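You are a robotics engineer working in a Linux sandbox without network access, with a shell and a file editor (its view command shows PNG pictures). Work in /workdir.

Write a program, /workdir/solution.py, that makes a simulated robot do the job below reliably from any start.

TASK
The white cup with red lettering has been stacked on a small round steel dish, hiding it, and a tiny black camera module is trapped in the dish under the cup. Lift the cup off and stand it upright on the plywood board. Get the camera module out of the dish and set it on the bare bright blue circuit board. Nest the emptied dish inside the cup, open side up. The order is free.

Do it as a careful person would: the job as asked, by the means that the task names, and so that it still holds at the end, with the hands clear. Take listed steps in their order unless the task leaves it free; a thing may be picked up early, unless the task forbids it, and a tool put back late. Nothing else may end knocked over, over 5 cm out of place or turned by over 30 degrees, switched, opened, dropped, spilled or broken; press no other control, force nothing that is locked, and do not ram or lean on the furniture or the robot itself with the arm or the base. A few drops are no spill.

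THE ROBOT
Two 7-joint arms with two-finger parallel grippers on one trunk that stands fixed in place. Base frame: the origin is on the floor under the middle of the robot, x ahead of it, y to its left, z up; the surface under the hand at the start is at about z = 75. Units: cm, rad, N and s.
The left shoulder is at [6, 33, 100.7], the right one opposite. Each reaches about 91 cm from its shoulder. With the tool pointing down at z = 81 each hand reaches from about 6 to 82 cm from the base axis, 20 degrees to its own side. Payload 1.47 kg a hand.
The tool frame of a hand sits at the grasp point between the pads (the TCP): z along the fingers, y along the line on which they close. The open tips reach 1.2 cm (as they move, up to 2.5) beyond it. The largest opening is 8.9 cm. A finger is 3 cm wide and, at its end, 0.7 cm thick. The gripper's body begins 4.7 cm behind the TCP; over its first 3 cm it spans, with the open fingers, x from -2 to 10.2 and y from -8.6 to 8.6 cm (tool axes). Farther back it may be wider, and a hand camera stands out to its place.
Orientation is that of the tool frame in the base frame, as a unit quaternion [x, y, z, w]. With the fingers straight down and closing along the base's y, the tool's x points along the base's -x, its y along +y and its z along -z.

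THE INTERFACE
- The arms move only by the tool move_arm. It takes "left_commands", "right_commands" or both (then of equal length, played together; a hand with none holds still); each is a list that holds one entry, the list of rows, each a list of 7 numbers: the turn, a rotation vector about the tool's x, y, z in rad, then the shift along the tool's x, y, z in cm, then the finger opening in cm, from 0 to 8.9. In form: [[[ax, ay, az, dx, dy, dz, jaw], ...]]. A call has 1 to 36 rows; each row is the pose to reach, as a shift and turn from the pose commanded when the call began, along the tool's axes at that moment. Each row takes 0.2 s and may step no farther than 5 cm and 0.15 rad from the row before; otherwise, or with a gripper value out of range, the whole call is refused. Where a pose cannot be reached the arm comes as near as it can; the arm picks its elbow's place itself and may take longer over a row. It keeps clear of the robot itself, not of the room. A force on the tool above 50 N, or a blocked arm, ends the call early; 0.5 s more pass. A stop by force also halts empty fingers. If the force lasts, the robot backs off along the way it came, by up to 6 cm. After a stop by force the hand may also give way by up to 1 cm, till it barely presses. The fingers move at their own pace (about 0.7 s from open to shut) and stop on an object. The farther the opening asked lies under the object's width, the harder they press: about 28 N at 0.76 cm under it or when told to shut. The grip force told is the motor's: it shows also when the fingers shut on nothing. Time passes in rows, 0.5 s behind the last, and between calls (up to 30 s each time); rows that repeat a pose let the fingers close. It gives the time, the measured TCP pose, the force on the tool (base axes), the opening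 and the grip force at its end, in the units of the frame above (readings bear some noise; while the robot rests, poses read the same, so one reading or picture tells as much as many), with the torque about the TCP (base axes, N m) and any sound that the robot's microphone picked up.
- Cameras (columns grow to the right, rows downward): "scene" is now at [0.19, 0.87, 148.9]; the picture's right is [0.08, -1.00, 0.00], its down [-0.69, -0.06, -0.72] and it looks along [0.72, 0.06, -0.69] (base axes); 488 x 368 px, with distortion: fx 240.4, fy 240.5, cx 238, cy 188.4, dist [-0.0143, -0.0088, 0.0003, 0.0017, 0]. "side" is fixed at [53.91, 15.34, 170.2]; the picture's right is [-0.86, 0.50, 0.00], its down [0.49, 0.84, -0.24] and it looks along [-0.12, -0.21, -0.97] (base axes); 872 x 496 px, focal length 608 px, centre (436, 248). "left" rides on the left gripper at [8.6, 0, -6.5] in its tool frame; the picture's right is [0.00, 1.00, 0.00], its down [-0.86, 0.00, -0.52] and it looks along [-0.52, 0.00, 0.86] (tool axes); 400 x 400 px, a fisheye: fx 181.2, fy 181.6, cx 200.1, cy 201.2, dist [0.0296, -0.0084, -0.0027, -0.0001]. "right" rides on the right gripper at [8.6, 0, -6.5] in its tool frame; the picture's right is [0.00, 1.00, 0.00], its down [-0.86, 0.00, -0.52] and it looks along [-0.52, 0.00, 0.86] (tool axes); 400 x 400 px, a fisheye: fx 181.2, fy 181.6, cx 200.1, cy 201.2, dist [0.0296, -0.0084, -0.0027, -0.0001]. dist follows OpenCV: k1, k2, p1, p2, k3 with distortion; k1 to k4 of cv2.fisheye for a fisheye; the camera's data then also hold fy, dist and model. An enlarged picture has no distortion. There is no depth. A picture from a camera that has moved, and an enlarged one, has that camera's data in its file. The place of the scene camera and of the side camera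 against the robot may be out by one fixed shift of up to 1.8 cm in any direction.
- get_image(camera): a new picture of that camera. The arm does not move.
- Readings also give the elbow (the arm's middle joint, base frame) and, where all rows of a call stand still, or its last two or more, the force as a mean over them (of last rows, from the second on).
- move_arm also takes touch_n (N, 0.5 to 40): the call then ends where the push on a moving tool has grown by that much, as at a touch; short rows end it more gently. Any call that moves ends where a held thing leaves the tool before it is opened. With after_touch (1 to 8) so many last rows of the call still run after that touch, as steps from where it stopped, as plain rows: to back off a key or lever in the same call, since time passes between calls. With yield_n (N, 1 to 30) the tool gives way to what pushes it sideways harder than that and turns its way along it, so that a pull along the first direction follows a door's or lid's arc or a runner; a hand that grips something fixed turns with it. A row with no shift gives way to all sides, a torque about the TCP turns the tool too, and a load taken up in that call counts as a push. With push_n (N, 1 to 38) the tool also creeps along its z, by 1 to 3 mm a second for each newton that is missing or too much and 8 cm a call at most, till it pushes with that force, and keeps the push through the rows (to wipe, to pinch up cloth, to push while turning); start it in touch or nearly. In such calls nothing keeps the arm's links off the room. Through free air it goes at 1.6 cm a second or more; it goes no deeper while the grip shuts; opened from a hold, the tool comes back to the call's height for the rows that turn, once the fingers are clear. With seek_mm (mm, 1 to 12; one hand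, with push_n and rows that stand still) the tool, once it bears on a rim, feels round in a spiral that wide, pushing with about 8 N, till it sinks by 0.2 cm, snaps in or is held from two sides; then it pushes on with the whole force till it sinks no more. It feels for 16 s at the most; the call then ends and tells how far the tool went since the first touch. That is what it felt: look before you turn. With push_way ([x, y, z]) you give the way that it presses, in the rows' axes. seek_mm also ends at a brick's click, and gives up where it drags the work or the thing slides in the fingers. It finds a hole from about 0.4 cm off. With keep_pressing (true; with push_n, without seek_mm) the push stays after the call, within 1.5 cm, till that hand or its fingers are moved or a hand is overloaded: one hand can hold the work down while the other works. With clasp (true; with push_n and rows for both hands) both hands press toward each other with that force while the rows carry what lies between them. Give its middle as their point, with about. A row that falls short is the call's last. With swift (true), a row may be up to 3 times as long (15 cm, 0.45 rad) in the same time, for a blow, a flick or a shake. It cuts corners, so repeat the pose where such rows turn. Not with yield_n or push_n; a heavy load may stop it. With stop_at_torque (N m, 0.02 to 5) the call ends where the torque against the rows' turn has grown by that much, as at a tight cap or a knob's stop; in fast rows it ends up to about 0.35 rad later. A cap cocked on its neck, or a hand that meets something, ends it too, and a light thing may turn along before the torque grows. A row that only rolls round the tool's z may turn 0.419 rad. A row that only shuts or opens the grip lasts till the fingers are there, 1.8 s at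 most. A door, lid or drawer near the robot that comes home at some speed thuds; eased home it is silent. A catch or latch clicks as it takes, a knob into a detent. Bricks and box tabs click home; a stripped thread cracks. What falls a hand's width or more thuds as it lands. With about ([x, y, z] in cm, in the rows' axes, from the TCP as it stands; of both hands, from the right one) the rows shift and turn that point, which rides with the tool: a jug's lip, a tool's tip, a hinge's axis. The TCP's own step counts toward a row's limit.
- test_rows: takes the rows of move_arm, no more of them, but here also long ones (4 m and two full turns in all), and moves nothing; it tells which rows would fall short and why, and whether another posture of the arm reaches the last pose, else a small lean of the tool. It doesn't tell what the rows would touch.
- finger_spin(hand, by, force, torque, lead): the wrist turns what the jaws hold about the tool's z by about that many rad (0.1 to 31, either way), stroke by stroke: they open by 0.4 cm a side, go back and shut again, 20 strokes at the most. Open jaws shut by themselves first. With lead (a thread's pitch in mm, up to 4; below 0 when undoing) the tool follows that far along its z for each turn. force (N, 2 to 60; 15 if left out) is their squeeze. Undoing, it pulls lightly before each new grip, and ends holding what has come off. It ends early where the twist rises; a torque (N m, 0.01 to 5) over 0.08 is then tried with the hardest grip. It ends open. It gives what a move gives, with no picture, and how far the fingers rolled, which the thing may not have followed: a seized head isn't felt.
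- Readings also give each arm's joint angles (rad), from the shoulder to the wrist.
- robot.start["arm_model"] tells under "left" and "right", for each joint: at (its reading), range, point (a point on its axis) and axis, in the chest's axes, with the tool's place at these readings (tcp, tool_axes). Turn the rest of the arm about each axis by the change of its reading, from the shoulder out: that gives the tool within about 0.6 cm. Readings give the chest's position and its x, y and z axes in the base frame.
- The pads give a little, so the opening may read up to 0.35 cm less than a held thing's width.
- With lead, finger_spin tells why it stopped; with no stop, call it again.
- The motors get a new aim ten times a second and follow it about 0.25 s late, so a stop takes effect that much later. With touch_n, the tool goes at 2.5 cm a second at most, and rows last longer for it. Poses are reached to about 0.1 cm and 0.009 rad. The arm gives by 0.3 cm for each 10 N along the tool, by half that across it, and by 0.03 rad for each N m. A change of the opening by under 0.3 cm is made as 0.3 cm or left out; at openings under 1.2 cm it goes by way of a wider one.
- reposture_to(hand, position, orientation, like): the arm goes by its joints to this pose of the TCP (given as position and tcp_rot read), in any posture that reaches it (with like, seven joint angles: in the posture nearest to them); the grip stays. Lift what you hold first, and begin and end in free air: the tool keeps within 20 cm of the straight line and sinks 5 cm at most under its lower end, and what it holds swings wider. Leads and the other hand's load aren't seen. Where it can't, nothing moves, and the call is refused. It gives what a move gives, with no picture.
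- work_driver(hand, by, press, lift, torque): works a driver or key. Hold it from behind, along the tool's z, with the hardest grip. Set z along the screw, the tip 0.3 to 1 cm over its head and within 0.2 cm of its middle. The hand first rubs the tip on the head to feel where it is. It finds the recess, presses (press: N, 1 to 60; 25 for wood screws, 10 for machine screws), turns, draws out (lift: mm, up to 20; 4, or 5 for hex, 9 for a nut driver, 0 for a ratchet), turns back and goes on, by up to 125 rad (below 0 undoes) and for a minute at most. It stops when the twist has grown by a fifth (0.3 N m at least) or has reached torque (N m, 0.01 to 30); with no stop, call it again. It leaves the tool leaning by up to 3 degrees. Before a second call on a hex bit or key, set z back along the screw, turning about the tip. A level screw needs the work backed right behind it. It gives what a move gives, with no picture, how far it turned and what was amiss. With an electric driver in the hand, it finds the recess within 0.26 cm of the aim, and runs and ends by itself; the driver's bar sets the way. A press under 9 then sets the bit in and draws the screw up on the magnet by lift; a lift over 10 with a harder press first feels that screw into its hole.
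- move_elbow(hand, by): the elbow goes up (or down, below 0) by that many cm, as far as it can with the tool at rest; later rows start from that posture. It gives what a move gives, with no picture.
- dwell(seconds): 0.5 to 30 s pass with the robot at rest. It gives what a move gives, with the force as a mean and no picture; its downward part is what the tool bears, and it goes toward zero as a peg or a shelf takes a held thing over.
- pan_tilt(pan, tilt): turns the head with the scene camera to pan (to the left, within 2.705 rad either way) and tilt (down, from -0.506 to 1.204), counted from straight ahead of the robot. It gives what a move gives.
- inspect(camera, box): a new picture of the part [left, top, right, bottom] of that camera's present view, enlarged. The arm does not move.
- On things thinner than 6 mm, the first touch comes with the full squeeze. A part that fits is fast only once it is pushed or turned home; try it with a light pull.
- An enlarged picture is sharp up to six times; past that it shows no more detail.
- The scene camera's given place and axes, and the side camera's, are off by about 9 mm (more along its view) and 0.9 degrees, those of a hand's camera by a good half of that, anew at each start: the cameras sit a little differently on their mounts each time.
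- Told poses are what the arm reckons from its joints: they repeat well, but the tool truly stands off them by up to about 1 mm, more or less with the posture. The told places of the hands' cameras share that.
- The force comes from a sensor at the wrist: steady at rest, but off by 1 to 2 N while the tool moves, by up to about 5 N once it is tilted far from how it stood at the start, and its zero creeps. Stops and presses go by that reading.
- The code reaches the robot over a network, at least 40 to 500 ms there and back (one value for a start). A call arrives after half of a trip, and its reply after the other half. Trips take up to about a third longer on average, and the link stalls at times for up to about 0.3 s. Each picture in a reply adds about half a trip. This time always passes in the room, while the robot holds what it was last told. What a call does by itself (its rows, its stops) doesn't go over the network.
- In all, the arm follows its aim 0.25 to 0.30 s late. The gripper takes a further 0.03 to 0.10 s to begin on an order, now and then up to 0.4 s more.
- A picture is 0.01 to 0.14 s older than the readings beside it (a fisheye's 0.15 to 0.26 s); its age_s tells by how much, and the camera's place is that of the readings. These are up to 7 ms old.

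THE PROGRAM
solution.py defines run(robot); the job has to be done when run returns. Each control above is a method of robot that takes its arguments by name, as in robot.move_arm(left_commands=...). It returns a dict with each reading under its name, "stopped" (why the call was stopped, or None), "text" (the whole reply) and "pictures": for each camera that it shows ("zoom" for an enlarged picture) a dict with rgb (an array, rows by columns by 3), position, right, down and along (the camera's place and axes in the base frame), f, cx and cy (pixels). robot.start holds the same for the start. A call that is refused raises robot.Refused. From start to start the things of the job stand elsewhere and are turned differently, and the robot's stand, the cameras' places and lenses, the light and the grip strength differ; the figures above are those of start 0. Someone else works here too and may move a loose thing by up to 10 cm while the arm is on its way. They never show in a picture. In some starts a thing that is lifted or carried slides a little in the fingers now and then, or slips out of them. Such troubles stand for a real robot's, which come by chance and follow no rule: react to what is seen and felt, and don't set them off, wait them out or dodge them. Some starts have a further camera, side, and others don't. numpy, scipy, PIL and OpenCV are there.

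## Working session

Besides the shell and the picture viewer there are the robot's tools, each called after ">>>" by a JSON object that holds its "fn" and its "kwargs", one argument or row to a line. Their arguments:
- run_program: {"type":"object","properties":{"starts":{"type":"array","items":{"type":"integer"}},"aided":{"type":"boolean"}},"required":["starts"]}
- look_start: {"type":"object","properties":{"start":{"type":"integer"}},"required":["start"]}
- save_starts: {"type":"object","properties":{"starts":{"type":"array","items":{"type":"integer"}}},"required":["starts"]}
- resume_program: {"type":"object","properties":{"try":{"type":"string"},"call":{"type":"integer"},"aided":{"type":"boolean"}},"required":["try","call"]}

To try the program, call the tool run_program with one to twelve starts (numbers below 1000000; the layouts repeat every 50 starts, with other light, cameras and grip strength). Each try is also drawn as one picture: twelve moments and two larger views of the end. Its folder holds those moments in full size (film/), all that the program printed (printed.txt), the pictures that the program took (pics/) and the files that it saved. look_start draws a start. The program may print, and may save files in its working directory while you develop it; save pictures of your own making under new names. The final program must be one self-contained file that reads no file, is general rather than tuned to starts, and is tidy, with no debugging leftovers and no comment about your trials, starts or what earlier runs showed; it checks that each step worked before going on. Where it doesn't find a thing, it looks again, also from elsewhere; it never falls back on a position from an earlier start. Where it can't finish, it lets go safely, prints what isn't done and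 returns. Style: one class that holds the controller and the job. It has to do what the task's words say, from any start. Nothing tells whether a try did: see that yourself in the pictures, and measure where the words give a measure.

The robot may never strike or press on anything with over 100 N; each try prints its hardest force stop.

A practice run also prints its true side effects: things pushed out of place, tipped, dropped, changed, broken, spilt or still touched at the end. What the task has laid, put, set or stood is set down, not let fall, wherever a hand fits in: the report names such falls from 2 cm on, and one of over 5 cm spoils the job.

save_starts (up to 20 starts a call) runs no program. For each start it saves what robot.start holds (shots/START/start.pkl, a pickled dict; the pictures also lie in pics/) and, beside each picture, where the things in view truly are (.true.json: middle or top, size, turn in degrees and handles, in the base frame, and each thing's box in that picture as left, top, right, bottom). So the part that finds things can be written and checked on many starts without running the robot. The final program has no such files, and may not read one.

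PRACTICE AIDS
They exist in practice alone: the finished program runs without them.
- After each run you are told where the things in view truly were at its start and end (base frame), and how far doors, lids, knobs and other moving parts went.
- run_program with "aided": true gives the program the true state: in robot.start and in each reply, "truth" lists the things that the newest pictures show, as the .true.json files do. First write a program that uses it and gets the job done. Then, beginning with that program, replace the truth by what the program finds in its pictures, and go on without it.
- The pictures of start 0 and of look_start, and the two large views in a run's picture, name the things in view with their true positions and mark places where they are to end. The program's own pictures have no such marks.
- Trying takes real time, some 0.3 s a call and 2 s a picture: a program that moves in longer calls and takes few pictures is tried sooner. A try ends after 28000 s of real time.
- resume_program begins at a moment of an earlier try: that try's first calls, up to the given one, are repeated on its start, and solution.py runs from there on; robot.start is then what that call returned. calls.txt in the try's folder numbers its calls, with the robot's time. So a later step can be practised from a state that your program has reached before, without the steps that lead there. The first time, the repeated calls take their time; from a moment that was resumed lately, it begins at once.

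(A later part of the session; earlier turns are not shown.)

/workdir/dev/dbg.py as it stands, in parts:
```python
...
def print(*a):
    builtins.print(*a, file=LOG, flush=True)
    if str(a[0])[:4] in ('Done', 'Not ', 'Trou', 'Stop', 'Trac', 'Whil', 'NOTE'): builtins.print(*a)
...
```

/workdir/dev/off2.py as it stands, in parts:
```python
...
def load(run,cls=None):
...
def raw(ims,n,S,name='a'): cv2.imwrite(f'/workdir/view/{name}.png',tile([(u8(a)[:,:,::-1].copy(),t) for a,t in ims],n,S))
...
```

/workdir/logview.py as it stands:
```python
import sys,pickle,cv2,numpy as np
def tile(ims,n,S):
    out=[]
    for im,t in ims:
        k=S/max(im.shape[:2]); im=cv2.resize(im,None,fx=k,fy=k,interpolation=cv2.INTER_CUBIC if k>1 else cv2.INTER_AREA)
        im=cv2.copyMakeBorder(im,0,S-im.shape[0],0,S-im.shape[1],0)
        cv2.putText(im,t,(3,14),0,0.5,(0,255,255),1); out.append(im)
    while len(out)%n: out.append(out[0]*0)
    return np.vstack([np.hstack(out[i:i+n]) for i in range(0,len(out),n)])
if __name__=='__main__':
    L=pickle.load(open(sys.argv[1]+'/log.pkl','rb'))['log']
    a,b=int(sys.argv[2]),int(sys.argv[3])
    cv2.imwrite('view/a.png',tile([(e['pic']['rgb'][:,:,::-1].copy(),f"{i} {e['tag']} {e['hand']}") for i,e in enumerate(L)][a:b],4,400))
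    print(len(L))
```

>>> {"fn": "run_program", "kwargs": {
  "starts": [826,822,833,809,710,734],
  "aided": true
}}

```text
start 826: the program ran to its end; ended at 278 s after 160 calls; force stops 0; side effects: none; picture: runs/024_start826/film.png
truly, at the start (base frame, cm): white tool cup middle [46.8, -12.0, 81.7], turned 90.0 degrees; plywood work board middle [35.7, 17.5, 75.4], turned -44.0 degrees; blue main board middle [55.6, -4.1, 75.1], turned -85.0 degrees
truly, at the end (base frame, cm): white tool cup middle [35.7, 17.5, 81.2], turned 121.0 degrees; plywood work board middle [35.7, 17.5, 75.4], turned -44.0 degrees; blue main board middle [55.6, -4.1, 75.1], turned -85.0 degrees; steel parts dish middle [36.2, 6.1, 76.2], turned 138.0 degrees; black board brush middle [55.5, 11.5, 75.8], turned 87.0 degrees; solder reel middle [64.0, 7.5, 76.3], turned 90.0 degrees; red screwdriver middle [57.5, 27.5, 75.6], turned 160.0 degrees; dark phone mid-frame middle [69.0, 24.5, 75.3], turned 82.0 degrees; pale phone mid-frame middle [59.0, -28.0, 75.3], turned 95.0 degrees; phone battery middle [77.6, 10.6, 75.4], turned 88.0 degrees; small green sensor board middle [77.2, 16.2, 75.7], turned 100.0 degrees; iron stand middle [78.3, -10.3, 79.2], turned 90.0 degrees; opened white phone middle [77.8, 13.4, 75.3], turned 86.0 degrees; tweezers leg middle [35.3, -40.0, 75.4], turned to -0.0 degrees (shut 0.0, open 5.0); steel tweezers middle [34.7, -39.0, 75.4], turned 90.0 degrees
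truly, parts that move: tweezers leg turns from 0 (shut) to 5 (open) degrees: -0 at the start, -0 to -0 on the way, -0 at the end; phone louder key slides from 0 (shut) to 1 (open) mm: -0 at the start, -0 to -0 on the way, -0 at the end; red main switch turns from -12 (shut) to 12 (open) degrees: 12 at the start, 12 to 12 on the way, 12 at the end; right socket switch turns from -12 (shut) to 12 (open) degrees: -12 at the start, -12 to -12 on the way, -12 at the end
Trouble: the camera module is not in the fingers.
Trouble: the camera module is nowhere to be seen.
NOTE dish False 0 [46.8, -12.0, 75.7] d=0.02 to cup 31.6 cup [35.7, 17.5, 81.2]
NOTE dish False 0 [44.7, -11.4, 75.7] d=0.02 to cup 30.3 cup [35.7, 17.5, 81.2]
NOTE dish False 14 [37.3, 6.5, 76.3] d=0.05 to cup 11.2 cup [35.7, 17.5, 81.2]
Trouble stopped in row 2 (right hand): the held thing left the tool; the commanded pose is now the measured one
Traceback (most recent call last):
  File "solution.py", line 1115, in job
    s.grip(DISH, (0.4, 1.4), s.disc(dish, RADIUS[DISH], dish[2] - 3.4))
    ~~~~~~^^^^^^^^^^^^^^^^^^^^^^^^^^^^^^^^^^^^^^^^^^^^^^^^^^^^^^^^^^^^^
  File "solution.py", line 750, in grip
    self.set_jaw(0)
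    ~~~~~~~~~~~~^^^
  File "solution.py", line 231, in set_jaw
    self.send([np.zeros(6)] * 2)
    ~~~~~~~~~^^^^^^^^^^^^^^^^^^^
  File "solution.py", line 1066, in send
    return super().send(rows, **o)
           ~~~~~~~~~~~~^^^^^^^^^^^
  File "solution.py", line 153, in send
    raise RuntimeError(stopped)
RuntimeError: stopped in row 2 (right hand): the held thing left the tool; the commanded pose is now the measured one

During handling of the above exception, another exception occurred:

Traceback (most recent call last):
  File "solution.py", line 1100, in run
    try: job(s)
         ~~~^^^
  File "solution.py", line 1123, in job
    s.let_go()
    ~~~~~~~~^^
  File "solution.py", line 777, in let_go
    self.rise()
    ~~~~~~~~~^^
  File "solution.py", line 187, in rise
    self.move(np.r_[position[:2], z], step=1.5 if self.load else 4.0)
    ~~~~~~~~~^^^^^^^^^^^^^^^^^^^^^^^^^^^^^^^^^^^^^^^^^^^^^^^^^^^^^^^^
  File "solution.py", line 170, in move
    touched = self.send(rows + rows[-1:] * 2 * last, **options)
  File "solution.py", line 1066, in send
    return super().send(rows, **o)
           ~~~~~~~~~~~~^^^^^^^^^^^
  File "solution.py", line 153, in send
    raise RuntimeError(stopped)
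RuntimeError: stopped in row 2 (right hand): the held thing left the tool; the commanded pose is now the measured one

start 822: the program ran to its end; ended at 532 s after 271 calls; force stops 0; side effects: none; picture: runs/024_start822/film.png
truly, at the start (base frame, cm): white tool cup middle [46.8, -12.0, 81.7], turned 90.0 degrees; plywood work board middle [35.1, 29.0, 75.4], turned 112.0 degrees; blue main board middle [55.9, -9.8, 75.1], turned -160.0 degrees; black board brush middle [55.5, 11.5, 75.8], turned 87.0 degrees; solder reel middle [64.0, 7.5, 76.3], turned 90.0 degrees; red screwdriver middle [57.5, 27.5, 75.6], turned 160.0 degrees
truly, at the end (base frame, cm): white tool cup middle [34.9, 29.0, 81.2], turned 146.0 degrees; plywood work board middle [35.1, 29.0, 75.4], turned 112.0 degrees; camera module middle [56.2, -10.3, 75.5], turned 114.0 degrees; blue main board middle [56.0, -9.9, 75.1], turned -160.0 degrees; steel parts dish middle [34.4, 28.8, 77.0], turned 163.0 degrees; steel tweezers middle [34.7, -39.0, 75.4], turned 90.0 degrees; tweezers leg middle [35.3, -40.0, 75.4], turned to -0.0 degrees (shut 0.0, open 5.0); red screwdriver middle [57.5, 27.5, 75.6], turned 160.0 degrees; black board brush middle [56.4, 11.6, 75.8], turned 92.0 degrees; red glue box middle [67.5, 46.0, 81.0], turned 95.0 degrees; white adaptor box middle [56.5, -55.0, 78.0], turned 86.0 degrees; red tool kit box middle [69.0, 45.2, 77.1], turned 84.0 degrees
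truly, parts that move: tweezers leg turns from 0 (shut) to 5 (open) degrees: -0 at the start, -0 to -0 on the way, -0 at the end; far board screw turns from 0 (shut) to 360 (open) degrees: 0 at the start, 0 to 0 on the way, 0 at the end
NOTE dish False 0 [46.8, -12.0, 75.7] d=0.20 to cup 42.7 cup [35.1, 29.1, 81.2]
NOTE dish True 180 [28.6, 14.6, 75.7] d=0.24 to cup 15.8 cup [35.1, 29.1, 81.2]
NOTE dish False 0 [43.3, 4.1, 75.7] d=0.15 to cup 26.3 cup [35.1, 29.1, 81.2]
NOTE dish False 0 [39.4, 19.9, 76.6] d=0.13 to cup 10.2 cup [35.1, 29.1, 81.2]
NOTE dish True 168 [31.6, 18.9, 76.3] d=0.24 to cup 10.7 cup [35.1, 29.1, 81.2]
NOTE dish True 180 [43.1, 8.4, 75.7] d=0.12 to cup 22.2 cup [35.1, 29.1, 81.2]
NOTE dish True 174 [53.4, 8.3, 76.0] d=0.16 to cup 27.7 cup [35.1, 29.1, 81.2]
NOTE dish False 0 [48.0, 11.3, 75.7] d=0.24 to cup 21.9 cup [35.1, 29.1, 81.2]
NOTE end True

start 833: the program ran to its end; ended at 453 s after 285 calls; force stops 0; side effects: camera module tipped; picture: runs/024_start833/film.png
truly, at the start (base frame, cm): white tool cup middle [41.8, -17.0, 81.7], turned 90.0 degrees; plywood work board middle [27.4, -3.2, 75.4], turned -76.0 degrees; blue main board middle [41.6, -6.9, 75.1], turned -145.0 degrees; black board brush middle [50.5, 6.5, 75.8], turned 87.0 degrees; solder reel middle [59.0, 2.5, 76.3], turned 90.0 degrees; tweezers leg middle [30.3, -45.0, 75.4], turned to -0.0 degrees (shut 0.0, open 5.0); steel tweezers middle [29.7, -44.0, 75.4], turned 90.0 degrees; red screwdriver middle [52.5, 22.5, 75.6], turned 160.0 degrees; pale phone mid-frame middle [54.0, -33.0, 75.3], turned 95.0 degrees; dark phone mid-frame middle [64.0, 19.5, 75.3], turned 82.0 degrees
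truly, at the end (base frame, cm): white tool cup middle [27.0, -3.3, 81.2], turned 118.0 degrees; plywood work board middle [27.4, -3.2, 75.4], turned -76.0 degrees; blue main board middle [41.4, -7.0, 75.1], turned -143.0 degrees; steel parts dish middle [26.4, -3.3, 77.0], turned 106.0 degrees; black board brush middle [50.5, 6.5, 75.8], turned 87.0 degrees; solder reel middle [59.0, 2.5, 76.3], turned 90.0 degrees; steel tweezers middle [29.7, -44.0, 75.4], turned 90.0 degrees; tweezers leg middle [30.3, -45.0, 75.4], turned to -0.0 degrees (shut 0.0, open 5.0); pale phone mid-frame middle [54.0, -33.0, 75.3], turned 95.0 degrees; red glue box middle [62.5, 41.0, 81.0], turned 95.0 degrees
truly, parts that move: tweezers leg turns from 0 (shut) to 5 (open) degrees: -0 at the start, -0 to -0 on the way, -0 at the end; phone power key slides from 0 (shut) to 1 (open) mm: -0 at the start, -0 to -0 on the way, -0 at the end; red main switch turns from -12 (shut) to 12 (open) degrees: 12 at the start, 12 to 12 on the way, 12 at the end; right socket switch turns from -12 (shut) to 12 (open) degrees: -12 at the start, -12 to -12 on the way, -12 at the end
NOTE dish False 0 [41.8, -17.0, 75.7] d=0.14 to cup 19.8 cup [27.6, -3.3, 81.2]
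NOTE dish True 177 [38.7, -4.4, 75.8] d=0.18 to cup 11.2 cup [27.6, -3.3, 81.2]
NOTE dish False 0 [49.2, -12.4, 75.7] d=0.04 to cup 23.4 cup [27.6, -3.3, 81.2]
Trouble the dish is nowhere to be seen
NOTE dish True 120 [33.8, -3.4, 78.1] d=1.32 to cup 5.1 cup [27.2, -3.3, 81.2]
NOTE dish True 180 [35.1, 19.1, 75.7] d=0.07 to cup 24.0 cup [26.8, -3.4, 81.2]
NOTE dish False 0 [41.5, 19.0, 75.7] d=0.15 to cup 26.7 cup [26.8, -3.4, 81.2]
NOTE end True

start 809: the program ran to its end; ended at 820 s after 605 calls; force stops 0; side effects: mid frame was pushed out of place; picture: runs/024_start809/film.png
truly, at the start (base frame, cm): white tool cup middle [46.8, -12.0, 81.7], turned 90.0 degrees; plywood work board middle [37.2, 20.7, 75.4], turned -99.0 degrees; blue main board middle [49.8, 3.7, 75.1], turned -5.0 degrees; black board brush middle [55.5, 11.5, 75.8], turned 87.0 degrees
truly, at the end (base frame, cm): white tool cup middle [33.7, 15.3, 81.2], turned 138.0 degrees; plywood work board middle [37.2, 20.7, 75.4], turned -99.0 degrees; blue main board middle [47.6, 3.8, 75.1], turned 4.0 degrees; steel parts dish middle [0.7, 31.2, 0.7], turned -51.0 degrees; black board brush middle [55.3, 11.5, 75.8], turned 89.0 degrees
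truly, parts that move: tweezers leg turns from 0 (shut) to 5 (open) degrees: -0 at the start, -0 to -0 on the way, -0 at the end; far board screw turns from 0 (shut) to 360 (open) degrees: 0 at the start, 0 to 0 on the way, 0 at the end; red main switch turns from -12 (shut) to 12 (open) degrees: 12 at the start, 12 to 12 on the way, 12 at the end; right socket switch turns from -12 (shut) to 12 (open) degrees: -12 at the start, -12 to -12 on the way, -12 at the end; near board screw turns from 0 (shut) to 360 (open) degrees: 0 at the start, 0 to 0 on the way, 0 at the end; left socket switch turns from -12 (shut) to 12 (open) degrees: -12 at the start, -12 to -12 on the way, -12 at the end
NOTE dish False 0 [46.8, -12.0, 75.7] d=0.10 to cup 33.8 cup [37.4, 20.5, 81.2]
Trouble the dish is nowhere to be seen
NOTE dish True 0 [0.7, 31.2, 0.7] d=54.15 to cup 17.3 cup [37.4, 20.5, 81.2]
Trouble the fingers missed the dish
NOTE dish True 0 [0.7, 31.2, 0.7] d=39.02 to cup 0.8 cup [37.4, 20.5, 81.2]
Trouble the fingers missed the dish
NOTE dish True 0 [0.7, 31.2, 0.7] d=38.25 to cup 0.9 cup [35.7, 18.6, 81.2]
Trouble the fingers missed the dish
Trouble the dish is nowhere to be seen
NOTE dish False 0 [0.7, 31.2, 0.7] d=37.59 to cup 0.9 cup [33.7, 15.3, 81.2]
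Trouble: the fingers missed the dish.
Trouble: the arm falls short.
Trouble: the fingers missed the dish.
Trouble: the arm falls short.
Trouble: the fingers missed the dish.
Trouble: the fingers missed the dish.
Trouble: the arm falls short.
NOTE end False

start 710: the program ran to its end; ended at 520 s after 295 calls; force stops 0; side effects: none; picture: runs/024_start710/film.png
truly, at the start (base frame, cm): white tool cup middle [51.8, -12.0, 81.7], turned 90.0 degrees; plywood work board middle [40.8, 9.1, 75.4], turned -171.0 degrees; blue main board middle [41.2, -5.5, 75.1], turned 40.0 degrees; steel tweezers middle [39.7, -39.0, 75.4], turned 90.0 degrees; tweezers leg middle [40.3, -40.0, 75.4], turned to -0.0 degrees (shut 0.0, open 5.0); black board brush middle [60.5, 11.5, 75.8], turned 87.0 degrees; solder reel middle [69.0, 7.5, 76.3], turned 90.0 degrees
truly, at the end (base frame, cm): white tool cup middle [41.3, 9.4, 81.2], turned 115.0 degrees; plywood work board middle [40.8, 9.1, 75.4], turned -171.0 degrees; camera module middle [41.1, -5.4, 75.5], turned 131.0 degrees; blue main board middle [41.3, -5.5, 75.1], turned 41.0 degrees; steel parts dish middle [40.7, 9.2, 77.0], turned 138.0 degrees; black board brush middle [60.5, 11.5, 75.8], turned 87.0 degrees; solder reel middle [69.0, 7.5, 76.3], turned 90.0 degrees; red screwdriver middle [62.5, 27.5, 75.6], turned 160.0 degrees; pale phone mid-frame middle [64.0, -28.0, 75.3], turned 95.0 degrees; dark phone mid-frame middle [74.0, 24.5, 75.3], turned 82.0 degrees
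truly, parts that move: tweezers leg turns from 0 (shut) to 5 (open) degrees: -0 at the start, -0 to -0 on the way, -0 at the end
NOTE dish False 0 [51.8, -12.0, 75.7] d=0.12 to cup 23.7 cup [41.1, 9.1, 81.2]
Trouble the fingers missed the dish
NOTE dish False 0 [47.1, -14.7, 75.7] d=0.06 to cup 24.7 cup [41.1, 9.1, 81.2]
NOTE dish False 0 [35.8, -0.6, 75.7] d=0.12 to cup 11.1 cup [41.1, 9.1, 81.2]
NOTE dish True 180 [34.2, -1.7, 75.7] d=0.18 to cup 13.1 cup [41.1, 9.1, 81.2]
NOTE dish False 0 [49.4, -10.8, 75.7] d=0.18 to cup 21.7 cup [41.1, 9.1, 81.2]
NOTE dish True 177 [37.0, -5.6, 75.9] d=0.11 to cup 15.4 cup [41.1, 9.2, 81.2]
NOTE dish False 0 [49.9, -9.2, 75.7] d=0.15 to cup 20.5 cup [41.1, 9.2, 81.2]
NOTE dish True 180 [32.8, -3.0, 75.7] d=0.20 to cup 14.9 cup [41.1, 9.2, 81.2]
Trouble the fingers missed the dish
NOTE dish True 180 [32.8, -3.0, 75.7] d=0.13 to cup 15.1 cup [41.2, 9.3, 81.2]
NOTE end True

start 734: the program ran to its end; ended at 857 s after 521 calls; force stops 0; side effects: parts dish tipped; mid frame was pushed out of place; picture: runs/024_start734/film.png
truly, at the start (base frame, cm): white tool cup middle [46.8, -12.0, 81.7], turned 90.0 degrees; plywood work board middle [36.0, 4.4, 75.4], turned -92.0 degrees; blue main board middle [79.2, 2.7, 75.2], turned -99.0 degrees; steel tweezers middle [34.7, -39.0, 75.4], turned 90.0 degrees; tweezers leg middle [35.3, -40.0, 75.4], turned to -0.0 degrees (shut 0.0, open 5.0); black board brush middle [55.5, 11.5, 75.8], turned 87.0 degrees
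truly, at the end (base frame, cm): white tool cup middle [35.3, 4.8, 81.2], turned 116.0 degrees; plywood work board middle [36.0, 4.4, 75.4], turned -92.0 degrees; blue main board middle [79.2, 2.7, 75.1], turned -99.0 degrees; steel parts dish middle [41.5, 4.8, 78.2], turned -97.0 degrees; steel tweezers middle [34.7, -39.0, 75.4], turned 90.0 degrees; tweezers leg middle [35.3, -40.0, 75.4], turned to -0.0 degrees (shut 0.0, open 5.0); white adaptor box middle [56.5, -55.0, 78.0], turned 86.0 degrees
truly, parts that move: tweezers leg turns from 0 (shut) to 5 (open) degrees: -0 at the start, -0 to -0 on the way, -0 at the end; phone louder key slides from 0 (shut) to 1 (open) mm: -0 at the start, -0 to -0 on the way, -0 at the end; far board screw turns from 0 (shut) to 360 (open) degrees: 0 at the start, 0 to 0 on the way, 0 at the end; near board screw turns from 0 (shut) to 360 (open) degrees: 0 at the start, 0 to 0 on the way, 0 at the end; speaker power key slides from 0 (shut) to 1 (open) mm: -0 at the start, -0 to -0 on the way, -0 at the end
NOTE dish False 0 [46.8, -12.0, 75.7] d=0.31 to cup 19.4 cup [36.1, 4.4, 81.2]
Trouble the fingers missed the dish
NOTE dish False 0 [39.8, -13.7, 75.7] d=0.20 to cup 18.5 cup [36.1, 4.4, 81.2]
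NOTE dish True 169 [43.3, 2.2, 76.3] d=0.23 to cup 7.5 cup [36.0, 4.4, 81.2]
NOTE dish True 175 [56.8, 6.3, 76.0] d=0.16 to cup 21.5 cup [35.3, 4.8, 81.2]
NOTE dish False 0 [60.2, 12.8, 75.7] d=0.23 to cup 26.0 cup [35.3, 4.8, 81.2]
NOTE dish False 0 [58.9, 11.9, 75.7] d=0.29 to cup 24.7 cup [35.3, 4.8, 81.2]
NOTE dish False 0 [47.7, 6.2, 75.7] d=0.22 to cup 12.5 cup [35.3, 4.8, 81.2]
NOTE dish False 0 [47.6, 6.0, 75.7] d=0.21 to cup 12.3 cup [35.3, 4.8, 81.2]
NOTE dish False 112 [41.5, 4.8, 78.2] d=35.44 to cup 41.6 cup [35.3, 4.8, 81.2]
Trouble the fingers missed the dish
Trouble: the arm falls short.
Trouble: the arm falls short.
Trouble: the arm falls short.
Trouble: the arm falls short.
Trouble: the arm falls short.
Trouble: the fingers missed the dish.
Trouble: the arm falls short.
NOTE end False
```

```bash
cd /workdir; grep -n "set_module\|Trouble\|truth" runs/024_start826/log.txt | cut -c1-170 | sed -n 1,90p | tail -62; tail -42 runs/024_start826/log.txt | head -14 | cut -c1-220
```

```text
35:      truth white tool cup [46.7, -12.0, 81.7] -> [46.5, -12.0, 82.7] 3 89.0
38:      truth white tool cup [46.5, -12.0, 83.0] -> [35.6, 17.5, 83.1] 3 121.0
40:      truth white tool cup [35.6, 17.5, 83.1] -> [35.6, 17.5, 82.4] 3 121.0
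43:      truth white tool cup [35.6, 17.5, 82.4] -> [35.6, 17.5, 81.7] 3 121.0
53:51 t=103.4 job/set_module/locate/sight/hover/travel r [53.28, -12.35, 95.13] q=0.4,0.1,-0.9 e=-29 F=[0.1, 0.2, -0.3] op=2.2 
54:52 t=104.8 job/set_module/locate/sight/hover/travel/settle r [53.38, -12.28, 95.01] q=0.4,0.1,-0.9 e=-29 F=[0.1, 0.2, -0.1] op=2.2 
55:   SPOT job/set_module/locate/sight blue board 0.60 [55.6 -4.  75.3  0.1] #17
56:   SPOT job/set_module/locate/measure blue board 0.64 [55.66 -4.11 75.3   0.1 ] #18
57:55 t=108.3 job/set_module/locate/locate/sight/hover/travel r [44.12, -20.11, 95.0] q=0.3,0.0,-0.9 e=-33 F=[0.1, 0.1, -0.2] op=2.2 
58:   SPOT job/set_module/locate/locate/sight dish 0.97 [ 46.81 -11.83  76.4    0.  ] #19
59:   CIRCLE job/set_module/locate/locate/measure 1.00 [ 46.83 -11.95  76.43   0.  ] #20
60:   SPOT job/set_module/locate/sight camera module 1.38 [ 46.83 -12.06  75.9    0.05] #21
61:   SPOT job/set_module/locate/measure camera module 1.44 [ 46.83 -12.04  75.9    0.  ] #22
63:60 t=116.3 job/set_module/poise/travel r [46.87, -12.04, 95.04] q=0.3,0.2,0.5 e=-31 F=[0.0, 0.1, -0.1] op=2.2 
64:61 t=118.3 job/set_module/poise/travel/settle r [46.85, -12.08, 80.07] q=0.3,0.2,0.5 e=-28 F=[0.1, 0.1, 0.0] op=2.2 
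65:   SPOT job/set_module/approaches/still_there/still_there dish 0.88 [ 46.83 -11.95  76.4    0.  ] #23
66:63 t=120.8 job/set_module/lower r [46.88, -12.08, 78.71] q=0.3,0.2,0.5 e=-28 F=[0.1, 0.2, 0.0] op=2.2 
67:64 t=123.6 job/set_module/lower r [46.83, -12.06, 77.92] q=0.3,0.2,0.5 e=-28 F=[-0.1, 0.0, 0.4] op=2.2 TOUCH
68:65 t=125.0 job/set_module r [46.85, -12.05, 78.02] q=0.3,0.2,0.5 e=-28 F=[0.1, 0.2, -0.1] op=2.2 
69:66 t=126.5 job/set_module/grip/set_jaw r [46.85, -12.05, 78.02] q=0.3,0.2,0.5 e=-28 F=[0.1, 0.1, -0.1] op=1.2 
70:      truth camera module [46.8, -12.1, 75.8] -> [46.8, -12.1, 77.5] 0 90.0
71:67 t=128.1 job/set_module/rise r [46.83, -12.04, 79.77] q=0.3,0.2,0.5 e=-28 F=[0.0, 0.2, -0.2] op=1.2 
72:      truth camera module [46.8, -12.1, 77.5] -> [46.8, -12.1, 78.2] 0 90.0
73:68 t=129.6 job/set_module/carry r [46.8, -12.05, 80.46] q=0.3,0.2,0.5 e=-29 F=[0.1, 0.2, -0.2] op=1.2 
74:      truth camera module [46.8, -12.1, 78.2] -> [54.7, -5.3, 75.6] 0 115.0
75:69 t=132.1 job/set_module/carry r [56.07, -4.04, 80.29] q=0.3,0.2,0.1 e=-26 F=[0.2, 0.4, -0.2] op=0.0 stopped in row 10 (right hand): the held thing left the tool; the
76:Trouble: the camera module is not in the fingers.
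118:Trouble: the camera module is nowhere to be seen.
133:      truth steel parts dish [47.0, -12.0, 75.8] -> [44.7, -11.4, 75.7] 0 95.0
152:      truth steel parts dish [44.8, -11.3, 75.8] -> [44.5, -11.2, 91.3] 23 96.0
154:      truth steel parts dish [44.5, -11.2, 91.3] -> [41.0, 8.5, 91.4] 23 118.0
156:      truth steel parts dish [41.0, 8.5, 91.4] -> [41.0, 8.6, 87.5] 23 118.0
158:      truth steel parts dish [41.0, 8.6, 87.5] -> [37.3, 6.5, 76.3] 14 110.0
177:      truth steel parts dish [37.3, 6.5, 76.3] -> [36.5, 5.9, 77.0] 35 143.0
179:Trouble stopped in row 2 (right hand): the held thing left the tool; the commanded pose is now the measured one
180:      truth steel parts dish [36.5, 5.9, 77.0] -> [36.2, 6.1, 76.2] 11 138.0
160 t=277.8 job/let_go/rise r [36.89, 3.7, 84.32] q=0.4,0.5,-2.0 e=-27 F=[-0.1, -0.2, -0.7] op=0.0 stopped in row 2 (right hand): the held thing left the tool; the commanded pose is now the
Traceback (most recent call last):
  File "solution.py", line 1115, in job
    s.grip(DISH, (0.4, 1.4), s.disc(dish, RADIUS[DISH], dish[2] - 3.4))
    ~~~~~~^^^^^^^^^^^^^^^^^^^^^^^^^^^^^^^^^^^^^^^^^^^^^^^^^^^^^^^^^^^^^
  File "solution.py", line 750, in grip
    self.set_jaw(0)
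    ~~~~~~~~~~~~^^^
  File "solution.py", line 231, in set_jaw
    self.send([np.zeros(6)] * 2)
    ~~~~~~~~~^^^^^^^^^^^^^^^^^^^
  File "solution.py", line 1066, in send
    return super().send(rows, **o)
           ~~~~~~~~~~~~^^^^^^^^^^^
```

```bash
cd /workdir; cat > t20.py <<'EOF'
import glob,re,sys
for r in sorted(sum([glob.glob('runs/'+p) for p in sys.argv[1:]],[])):
    try: L=open(r+'/log.txt').read().splitlines()
    except: continue
    out=[];g=None
    for l in L:
        m=re.match(r'(\d+) t=([\d.]+) (\S+) (\w) \[([^\]]*)\]',l)
        if not m: continue
        t=float(m[2]); p=[float(x) for x in m[5].split(',')]
        if 'grip/set_jaw' in m[3]: g=(t,p,m[3].split('/')[1][:8]); path=0; last=p
        elif g:
            path+=sum((a-b)**2 for a,b in zip(p,last))**.5; last=p
            if 'left the tool' in l: out.append('%s SLIP t=%.1f path=%.0f z+%.1f %s'%(g[2],t-g[0],path,p[2]-g[1][2],m[3].split('/')[-1])); g=None
            elif 'release' in m[3]: out.append('%s ok %.0f'%(g[2][:6],t-g[0])); g=None
    if any('SLIP' in o for o in out): print(r[5:],' | '.join(out[:7]))
EOF
python3 t20.py '01[0-8]_*' '02[23]_*' | cut -c1-260
```

```text
022_start720 stand_ ok 13 | set_mo ok 26 | nest_dis SLIP t=7.8 path=16 z+9.9 rise | nest_d ok 20
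022_start747 stand_ ok 14 | set_modu SLIP t=6.7 path=16 z+0.5 lower | nest_d ok 24
023_start1044 stand_ ok 18 | set_mo ok 15 | nest_dis SLIP t=5.6 path=15 z+4.9 carry | nest_dis SLIP t=7.5 path=17 z+6.2 carry | nest_d ok 21
023_start720 stand_ ok 13 | set_modu SLIP t=6.4 path=22 z+2.3 carry | set_modu SLIP t=3.0 path=3 z+3.1 carry | set_mo ok 24 | set_mo ok 22 | set_mo ok 22 | set_mo ok 22
023_start739 stand_ ok 16 | set_mo ok 16 | nest_dis SLIP t=10.8 path=47 z+14.1 settle | nest_dis SLIP t=1.5 path=2 z+2.3 nest_dish | nest_d ok 18
023_start801 stand_ ok 15 | set_modu SLIP t=8.8 path=16 z+0.6 lower | nest_d ok 25
023_start826 stand_ ok 16 | set_mo ok 14 | nest_dis SLIP t=9.8 path=28 z+12.6 rise | nest_d ok 14 | nest_d ok 21 | stand_ ok 26
023_start845 stand_ ok 13 | set_mo ok 14 | nest_dis SLIP t=7.0 path=19 z+4.4 settle | nest_d ok 20
```

```bash
cd /workdir; sed -n 76,118p runs/024_start826/log.txt | cut -c1-150 | grep -v travel | head -20; cat > t21.py <<'EOF'
import sys; sys.path.insert(0,'dev')
from off2 import *
s,V=load(sys.argv[1]); idx=[int(a) for a in sys.argv[2:]]
raw([(V[i]['rgb'],f"{i} {V[i]['tag'][-25:]}") for i in idx],3,420)
EOF
python3 t21.py 024_start826 18 24 25 26 27 28
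```

```text
Trouble: the camera module is not in the fingers.
70 t=133.3 job/let_go/release/set_jaw r [56.07, -4.03, 80.27] q=0.3,0.2,0.1 e=-26 F=[0.0, 0.1, 0.0] op=0.0 
71 t=135.4 job/let_go/rise r [56.05, -4.03, 95.04] q=0.3,0.3,0.1 e=-27 F=[0.0, 0.2, -0.2] op=0.0 
   SPOT job/check_module/locate/sight blue board 0.59 [55.66 -3.96 75.3   0.1 ] #24
   SPOT job/check_module/locate/measure blue board 0.62 [55.66 -4.07 75.3   0.1 ] #25
   SPOT job/check_module/locate/sight camera module 0.21 [52.13  0.15 75.9   2.83] #27
   SPOT job/check_module/locate/sight camera module 0.00 [ 58.44 -10.63  75.9    0.  ] #28
   SPOT job/check_module/locate/sight camera module 0.22 [52.49  8.05 75.9   6.18] #29
   SPOT job/check_module/locate/sight camera module 0.13 [51.84  7.53 75.9   5.5 ] #30
   SPOT job/check_module/locate/sight camera module 0.00 [ 42.16 -15.92  75.9    0.  ] #31
   SPOT job/check_module/locate/sight camera module 0.00 [ 52.22 -19.19  75.9    0.  ] #32
   SPOT job/check_module/locate/sight camera module 0.53 [ 71.88 -10.52  75.9    1.26] #33
   SPOT job/check_module/locate/measure camera module 0.00 [ 68.78 -13.62  75.9    0.  ] #34
   SPOT job/check_module/locate/sight camera module 0.00 [63.19 -0.64 75.9   0.  ] #35
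   SPOT job/check_module/locate/sight camera module 0.09 [65.09 18.63 75.9   3.93] #36
   SPOT job/check_module/locate/sight camera module 0.18 [51.61 13.62 75.9   0.79] #37
   SPOT job/check_module/locate/sight camera module 0.09 [46.24  6.68 75.9   0.79] #38
   SPOT job/check_module/locate/sight camera module 0.00 [ 32.44 -10.63  75.9    0.  ] #39
   SPOT job/check_module/locate/sight camera module 0.26 [ 41.51 -10.28  75.9    5.97] #40
   SPOT job/check_module/locate/sight camera module 0.23 [ 55.07 -23.66  75.9    0.79] #41
```

View /workdir/view/a.png

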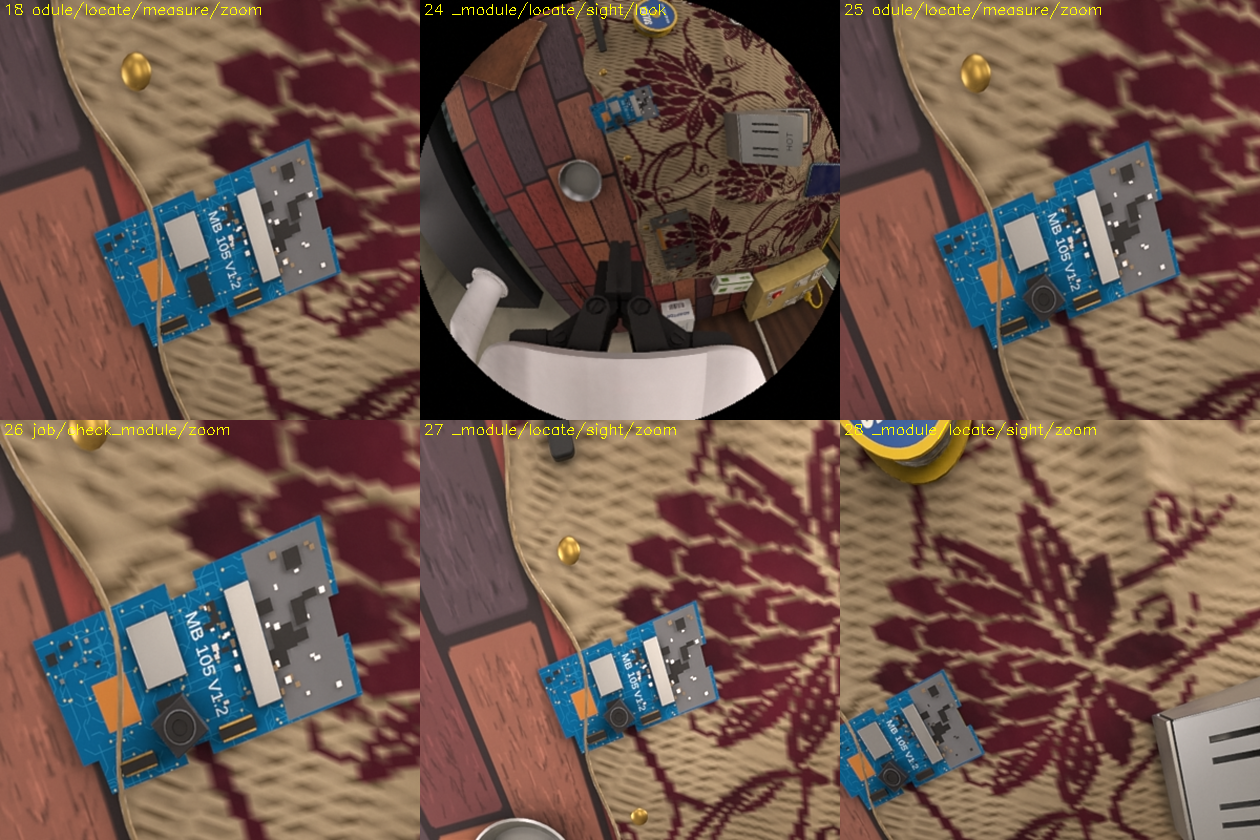

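```bash
cd /workdir; for r in 809 734 833 822 710; do echo == $r; grep -n "dish 0\.\|dish 1\.\|CIRCLE\|NOTE\|Trouble" runs/024_start$r/log.txt | awk '/SPOT/{s=$0; next} /CIRCLE/{ if (s!="") {n=split(s,a," "); print substr(s,index(s," dish ")) ; s=""; f=1}; if ($0 !~ /86\.|85\.|87\./) print "      ", substr($0,index($0,"measure")+7); next} /NOTE/{print substr($0,1,70)}' | paste -sd' ' | sed 's/  */ /g; s/[0-9]*:NOTE dish/\n   =>/g' | cut -c1-520 | head -9; done
```

```text
== 809
 dish 0.96 [ 46.81 -11.87 76.4 0. ] #19 1.00 [ 46.88 -12.03 76.47 0. ] #20 dish 0.86 [ 46.97 -12.12 76.4 0. ] #23 dish 1.00 [ 46.88 -11.89 76.4 0. ] #31 1.00 [ 46.88 -12.06 76.65 0. ] #32 
   => False 0 [46.8, -12.0, 75.7] d=0.10 to cup 33.8 cup [37.4, dish 0.44 [38.67 20.21 76.4 0. ] #35 0.56 [38.27 20.37 75.61 0. ] #36 dish 0.50 [38.32 20.64 75.2 0. ] #37 0.48 [37.88 20.52 75.66 0. ] #38 dish 0.38 [38.58 19.71 77.3 0. ] #39 0.53 [38.41 19.64 76.88 0. ] #40 dish 0.45 [23.63 12.84 77.3 0. ] #41 0.47 [23.24 12.81 77.91 0. ] #42 dish 0.45 [22.91 5.43 75.2 0. ] #43 0.49 [22.97 5.43 76.32 0. ] #44 dish 0.51 [ 24.22 -33.53 77.3 0. ] #46 0.47 [ 24.1 -33.71 77.63 0. ] #47 dish 0.45 [49.53 10.03 76.4 0. ] #4
   => True 0 [0.7, 31.2, 0.7] d=54.15 to cup 17.3 cup [37.4, 2 dish 0.70 [38.65 20.14 76.4 0. ] #78 0.57 [38.2 20.31 75.88 0. ] #79 dish 0.53 [75.98 10.64 77.3 0. ] #80 0.53 [76.37 10.67 73.95 0. ] #81 0.56 [76.52 10.98 75.41 0. ] #81 dish 0.46 [38.12 20.07 75.2 0. ] #82 0.53 [37.98 20.28 74.28 0. ] #83 0.69 [38.06 19.93 76.42 0. ] #83 
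   => True 0 [0.7, 31.2, 0.7] d=39.02 to cup 0.8 cup [37.4, 20 dish 0.39 [37.28 18.78 77.3 0. ] #87 0.56 [36.81 18.84 76.98 0. ] #88 dish 0.40 [36.53 19.86 77.3 0. ] #89 0.53 [36.5 19.79 76.3 0. ] #90 dish 0.47 [23.01 21.63 76.4 0. ] #91 0.53 [23.05 21.41 75.83 0. ] #92 dish 0.44 [23.01 14.21 76.4 0. ] #93 0.60 [23.02 14.25 76.25 0. ] #94 dish 0.42 [36.82 18.13 76.4 0. ] #95 0.61 [36.6 18.4 74.5 0. ] #96 0.61 [36.67 18.21 76.63 0. ] #96 
   => True 0 [0.7, 31.2, 0.7] d=38.25 to cup 0.9 cup [35.7, 18 dish 0.40 [35.32 15.63 77.3 0. ] #100 0.47 [35.1 15.74 76.06 0. ] #101 dish 0.47 [23.06 22.32 75.2 0. ] #102 0.40 [23.14 22.26 75.54 0. ] #103 dish 0.51 [23.06 19.77 77.3 0. ] #104 0.42 [22.82 19.65 77.6 0. ] #105 dish 0.46 [23.21 11.63 77.3 0. ] #106 0.42 [23.25 11.92 76.5 0. ] #107 dish 0.40 [34.85 14.69 77.3 0. ] #108 0.44 [34.75 15.04 75.64 0. ] #109 dish 0.48 [ 24.08 -33.53 77.3 0. ] #110 0.53 [ 23.94 -33.56 77.34 0. ] #111 dish 0.44 [23.21 -3.05 7
   => False 0 [0.7, 31.2, 0.7] d=37.59 to cup 0.9 cup [33.7, 1 CIRCLE job/check_dish 0.58 [34.25 16.14 78.75 0. ] #140 dish 0.38 [50.18 10.59 75.2 0. ] #143 0.37 [49.65 10.66 74.81 0. ] #144 0.61 [49.73 10.95 76.42 0. ] #144 dish 0.56 [34.48 15.41 75.2 0. ] #147 0.40 [34.35 15.45 75.8 0. ] #148 dish 0.54 [75.99 10.66 77.3 0. ] #149 0.67 [76.61 10.46 76.53 0. ] #150 dish 0.56 [77.04 10.75 76.4 0. ] #153 0.42 [77.16 10.58 76.64 0. ] #154 dish 0.57 [77.09 10.97 76.4 0. ] #156 0.41 [77.22 10.73 76.52 0. ] #157 dish 0.5
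== 734
 dish 0.99 [ 46.74 -11.87 76.4 0. ] #19 0.96 [ 46.71 -11.79 76.52 0. ] #20 dish 0.46 [ 46.62 -11.79 75.2 0. ] #23 dish 1.00 [ 46.85 -11.79 76.4 0. ] #33 1.00 [ 46.7 -11.71 76.32 0. ] #34 
   => False 0 [46.8, -12.0, 75.7] d=0.31 to cup 19.4 cup [36.1 dish 0.99 [ 39.94 -13.58 76.4 0. ] #37 0.97 [ 39.75 -13.51 76.6 0. ] #38 
   => False 0 [39.8, -13.7, 75.7] d=0.20 to cup 18.5 cup [36.1 dish 0.80 [42.74 2.36 75.2 0. ] #41 0.74 [43.14 2.34 72.99 0. ] #42 0.83 [43.13 2.36 76.64 0. ] #42 
   => True 169 [43.3, 2.2, 76.3] d=0.23 to cup 7.5 cup [36.0, dish 0.71 [56.66 6.61 75.2 0. ] #45 0.94 [56.47 6.14 72.66 0. ] #46 0.94 [56.68 6.4 76.35 0. ] #46 
   => True 175 [56.8, 6.3, 76.0] d=0.16 to cup 21.5 cup [35.3, dish 0.96 [60.08 13.02 76.4 0. ] #49 1.00 [60.06 12.98 76.29 0. ] #50 
   => False 0 [60.2, 12.8, 75.7] d=0.23 to cup 26.0 cup [35.3, dish 0.94 [58.92 12.19 76.4 0. ] #53 1.00 [58.84 12.18 76.36 0. ] #54 
   => False 0 [58.9, 11.9, 75.7] d=0.29 to cup 24.7 cup [35.3, dish 0.93 [47.7 6.41 76.4 0. ] #57 1.00 [47.63 6.41 76.53 0. ] #58 
   => False 0 [47.7, 6.2, 75.7] d=0.22 to cup 12.5 cup [35.3, dish 0.99 [47.58 6.1 76.4 0. ] #61 1.00 [47.49 6.18 76.41 0. ] #62 
   => False 0 [47.6, 6.0, 75.7] d=0.21 to cup 12.3 cup [35.3, dish 0.52 [34.64 3.27 77.3 0. ] #65 0.38 [34.76 3.56 76.23 0. ] #66 dish 0.72 [75.86 10.6 77.3 0. ] #67 0.61 [76.45 10.67 76.19 0. ] #68 
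== 833
 dish 0.95 [ 41.94 -16.92 76.4 0. ] #19 1.00 [ 41.88 -17.02 76.54 0. ] #20 dish 0.88 [ 41.88 -17.02 76.4 0. ] #23 dish 1.00 [ 41.88 -17.02 76.4 0. ] #31 1.00 [ 41.92 -17.06 76.49 0. ] #32 
   => False 0 [41.8, -17.0, 75.7] d=0.14 to cup 19.8 cup [27.6, dish 0.85 [38.66 -4.2 75.2 0. ] #35 0.88 [38.83 -4.56 72.54 0. ] #36 0.89 [38.87 -4.45 76.71 0. ] #36 
   => True 177 [38.7, -4.4, 75.8] d=0.18 to cup 11.2 cup [27.6 dish 0.97 [ 49.25 -12.25 76.4 0. ] #39 1.00 [ 49.24 -12.41 76.44 0. ] #40 
   => False 0 [49.2, -12.4, 75.7] d=0.04 to cup 23.4 cup [27.6 dish 0.56 [32.62 -3.48 76.4 0. ] #43 0.56 [32.8 -3.75 74.89 0. ] #44 0.53 [32.47 -3.6 74.06 0. ] #44 dish 0.44 [ 68.37 -17.43 77.3 0. ] #45 0.60 [ 68.6 -16.89 76.48 0. ] #46 dish 0.56 [32.09 -4.27 75.2 0. ] #47 0.48 [32.04 -3.78 73.7 0. ] #48 0.58 [32.19 -3.69 75.48 0. ] #48 dish 0.41 [31.96 -3.51 77.3 0. ] #49 0.49 [31.72 -3.35 76.42 0. ] #50 dish 0.40 [27.93 -4.02 77.3 0. ] #51 0.58 [27.83 -3.57 76.95 0. ] #52 dish 0.61 [31.23 -1.97 75.2 0. ] #53 0.57
   => True 120 [33.8, -3.4, 78.1] d=1.32 to cup 5.1 cup [27.2, dish 0.56 [35.16 19.48 75.2 0. ] #75 0.88 [35.16 19.07 72.28 0. ] #76 0.91 [35.15 19.14 76.47 0. ] #76 
   => True 180 [35.1, 19.1, 75.7] d=0.07 to cup 24.0 cup [26.8 dish 0.98 [41.43 18.91 76.4 0. ] #79 0.90 [41.63 18.94 76.78 0. ] #80 
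   => False 0 [41.5, 19.0, 75.7] d=0.15 to cup 26.7 cup [26.8, dish 0.99 [41.49 19.08 76.4 0. ] #83 1.00 [41.54 19. 76.47 0. ] #84 dish 0.92 [41.46 19.08 76.4 0. ] #85 CIRCLE job/check_dish 1.00 [26.55 -3.34 76.68 0. ] #89 346:NOTE end True
== 822
 dish 0.98 [ 46.91 -11.86 76.4 0. ] #19 1.00 [ 46.9 -11.96 76.5 0. ] #20 dish 0.88 [ 46.98 -11.96 76.4 0. ] #23 dish 0.99 [ 46.9 -11.81 76.4 0. ] #31 0.92 [ 46.73 -11.81 76.62 0. ] #32 
   => False 0 [46.8, -12.0, 75.7] d=0.20 to cup 42.7 cup [35.1, dish 0.66 [28.53 15.32 76.4 0. ] #35 0.82 [28.33 14.92 73.61 0. ] #36 0.83 [28.43 14.76 76.08 0. ] #36 
   => True 180 [28.6, 14.6, 75.7] d=0.24 to cup 15.8 cup [35.1 dish 0.98 [43.39 4.09 76.4 0. ] #39 0.81 [43.22 4.22 76.62 0. ] #40 
   => False 0 [43.3, 4.1, 75.7] d=0.15 to cup 26.3 cup [35.1, dish 1.00 [39.39 19.96 77.3 0. ] #43 0.88 [39.3 19.99 77.61 0. ] #44 
   => False 0 [39.4, 19.9, 76.6] d=0.13 to cup 10.2 cup [35.1, dish 0.73 [31.38 18.94 75.2 0. ] #47 0.78 [31.39 19.12 72.38 0. ] #48 0.79 [31.43 19.07 76.33 0. ] #48 
   => True 168 [31.6, 18.9, 76.3] d=0.24 to cup 10.7 cup [35.1 dish 0.60 [43.2 8.4 75.2 0. ] #51 0.92 [42.9 8.74 72.45 0. ] #52 0.81 [43.02 8.5 76.47 0. ] #52 
   => True 180 [43.1, 8.4, 75.7] d=0.12 to cup 22.2 cup [35.1, dish 0.79 [53.47 8.59 75.2 0. ] #55 0.83 [53.42 8.42 72.71 0. ] #56 0.91 [53.25 8.37 76.61 0. ] #56 
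   => True 174 [53.4, 8.3, 76.0] d=0.16 to cup 27.7 cup [35.1, dish 0.97 [47.96 11.41 76.4 0. ] #59 1.00 [47.87 11.5 76.56 0. ] #60 
   => False 0 [48.0, 11.3, 75.7] d=0.24 to cup 21.9 cup [35.1, dish 0.96 [48.02 11.5 76.4 0. ] #63 1.00 [47.87 11.49 76.52 0. ] #64 dish 0.96 [47.95 11.14 76.4 0. ] #65 CIRCLE job/check_dish 1.00 [34.26 28.84 76.61 0. ] #69 334:NOTE end True
== 710
 dish 1.00 [ 51.95 -11.88 76.4 0. ] #19 1.00 [ 51.91 -12.02 76.58 0. ] #20 dish 0.84 [ 52. -12.02 76.4 0. ] #23 dish 1.00 [ 51.91 -11.88 76.4 0. ] #31 1.00 [ 51.91 -11.96 76.56 0. ] #32 
   => False 0 [51.8, -12.0, 75.7] d=0.12 to cup 23.7 cup [41.1, dish 0.97 [ 47.16 -14.55 76.4 0. ] #35 1.00 [ 47.15 -14.74 76.63 0. ] #36 
   => False 0 [47.1, -14.7, 75.7] d=0.06 to cup 24.7 cup [41.1 dish 0.99 [35.84 -0.59 76.4 0. ] #39 0.87 [35.92 -0.6 76.75 0. ] #40 
   => False 0 [35.8, -0.6, 75.7] d=0.12 to cup 11.1 cup [41.1, dish 0.74 [33.76 -1.27 75.2 0. ] #43 0.84 [34.21 -1.68 73.73 0. ] #44 0.70 [34.02 -1.72 77.01 0. ] #44 
   => True 180 [34.2, -1.7, 75.7] d=0.18 to cup 13.1 cup [41.1 dish 0.98 [ 49.45 -10.69 76.4 0. ] #47 0.88 [ 49.56 -10.88 76.68 0. ] #48 
   => False 0 [49.4, -10.8, 75.7] d=0.18 to cup 21.7 cup [41.1 dish 0.74 [37.07 -5.8 75.2 0. ] #51 0.88 [37.17 -5.65 72.52 0. ] #52 0.82 [37.1 -5.65 76.64 0. ] #52 
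   => True 177 [37.0, -5.6, 75.9] d=0.11 to cup 15.4 cup [41.1 dish 0.98 [49.99 -9.11 76.4 0. ] #55 0.89 [50.03 -9.26 76.7 0. ] #56 
   => False 0 [49.9, -9.2, 75.7] d=0.15 to cup 20.5 cup [41.1, dish 0.79 [32.2 -2.72 75.2 0. ] #59 0.61 [32.69 -2.8 74.66 0. ] #60 0.79 [32.61 -2.96 77.76 0. ] #60 
   => True 180 [32.8, -3.0, 75.7] d=0.20 to cup 14.9 cup [41.1 dish 0.80 [32.75 -2.82 75.2 0. ] #63 0.69 [32.75 -3. 73.63 0. ] #64 0.70 [32.67 -2.97 77.71 0. ] #64 
```

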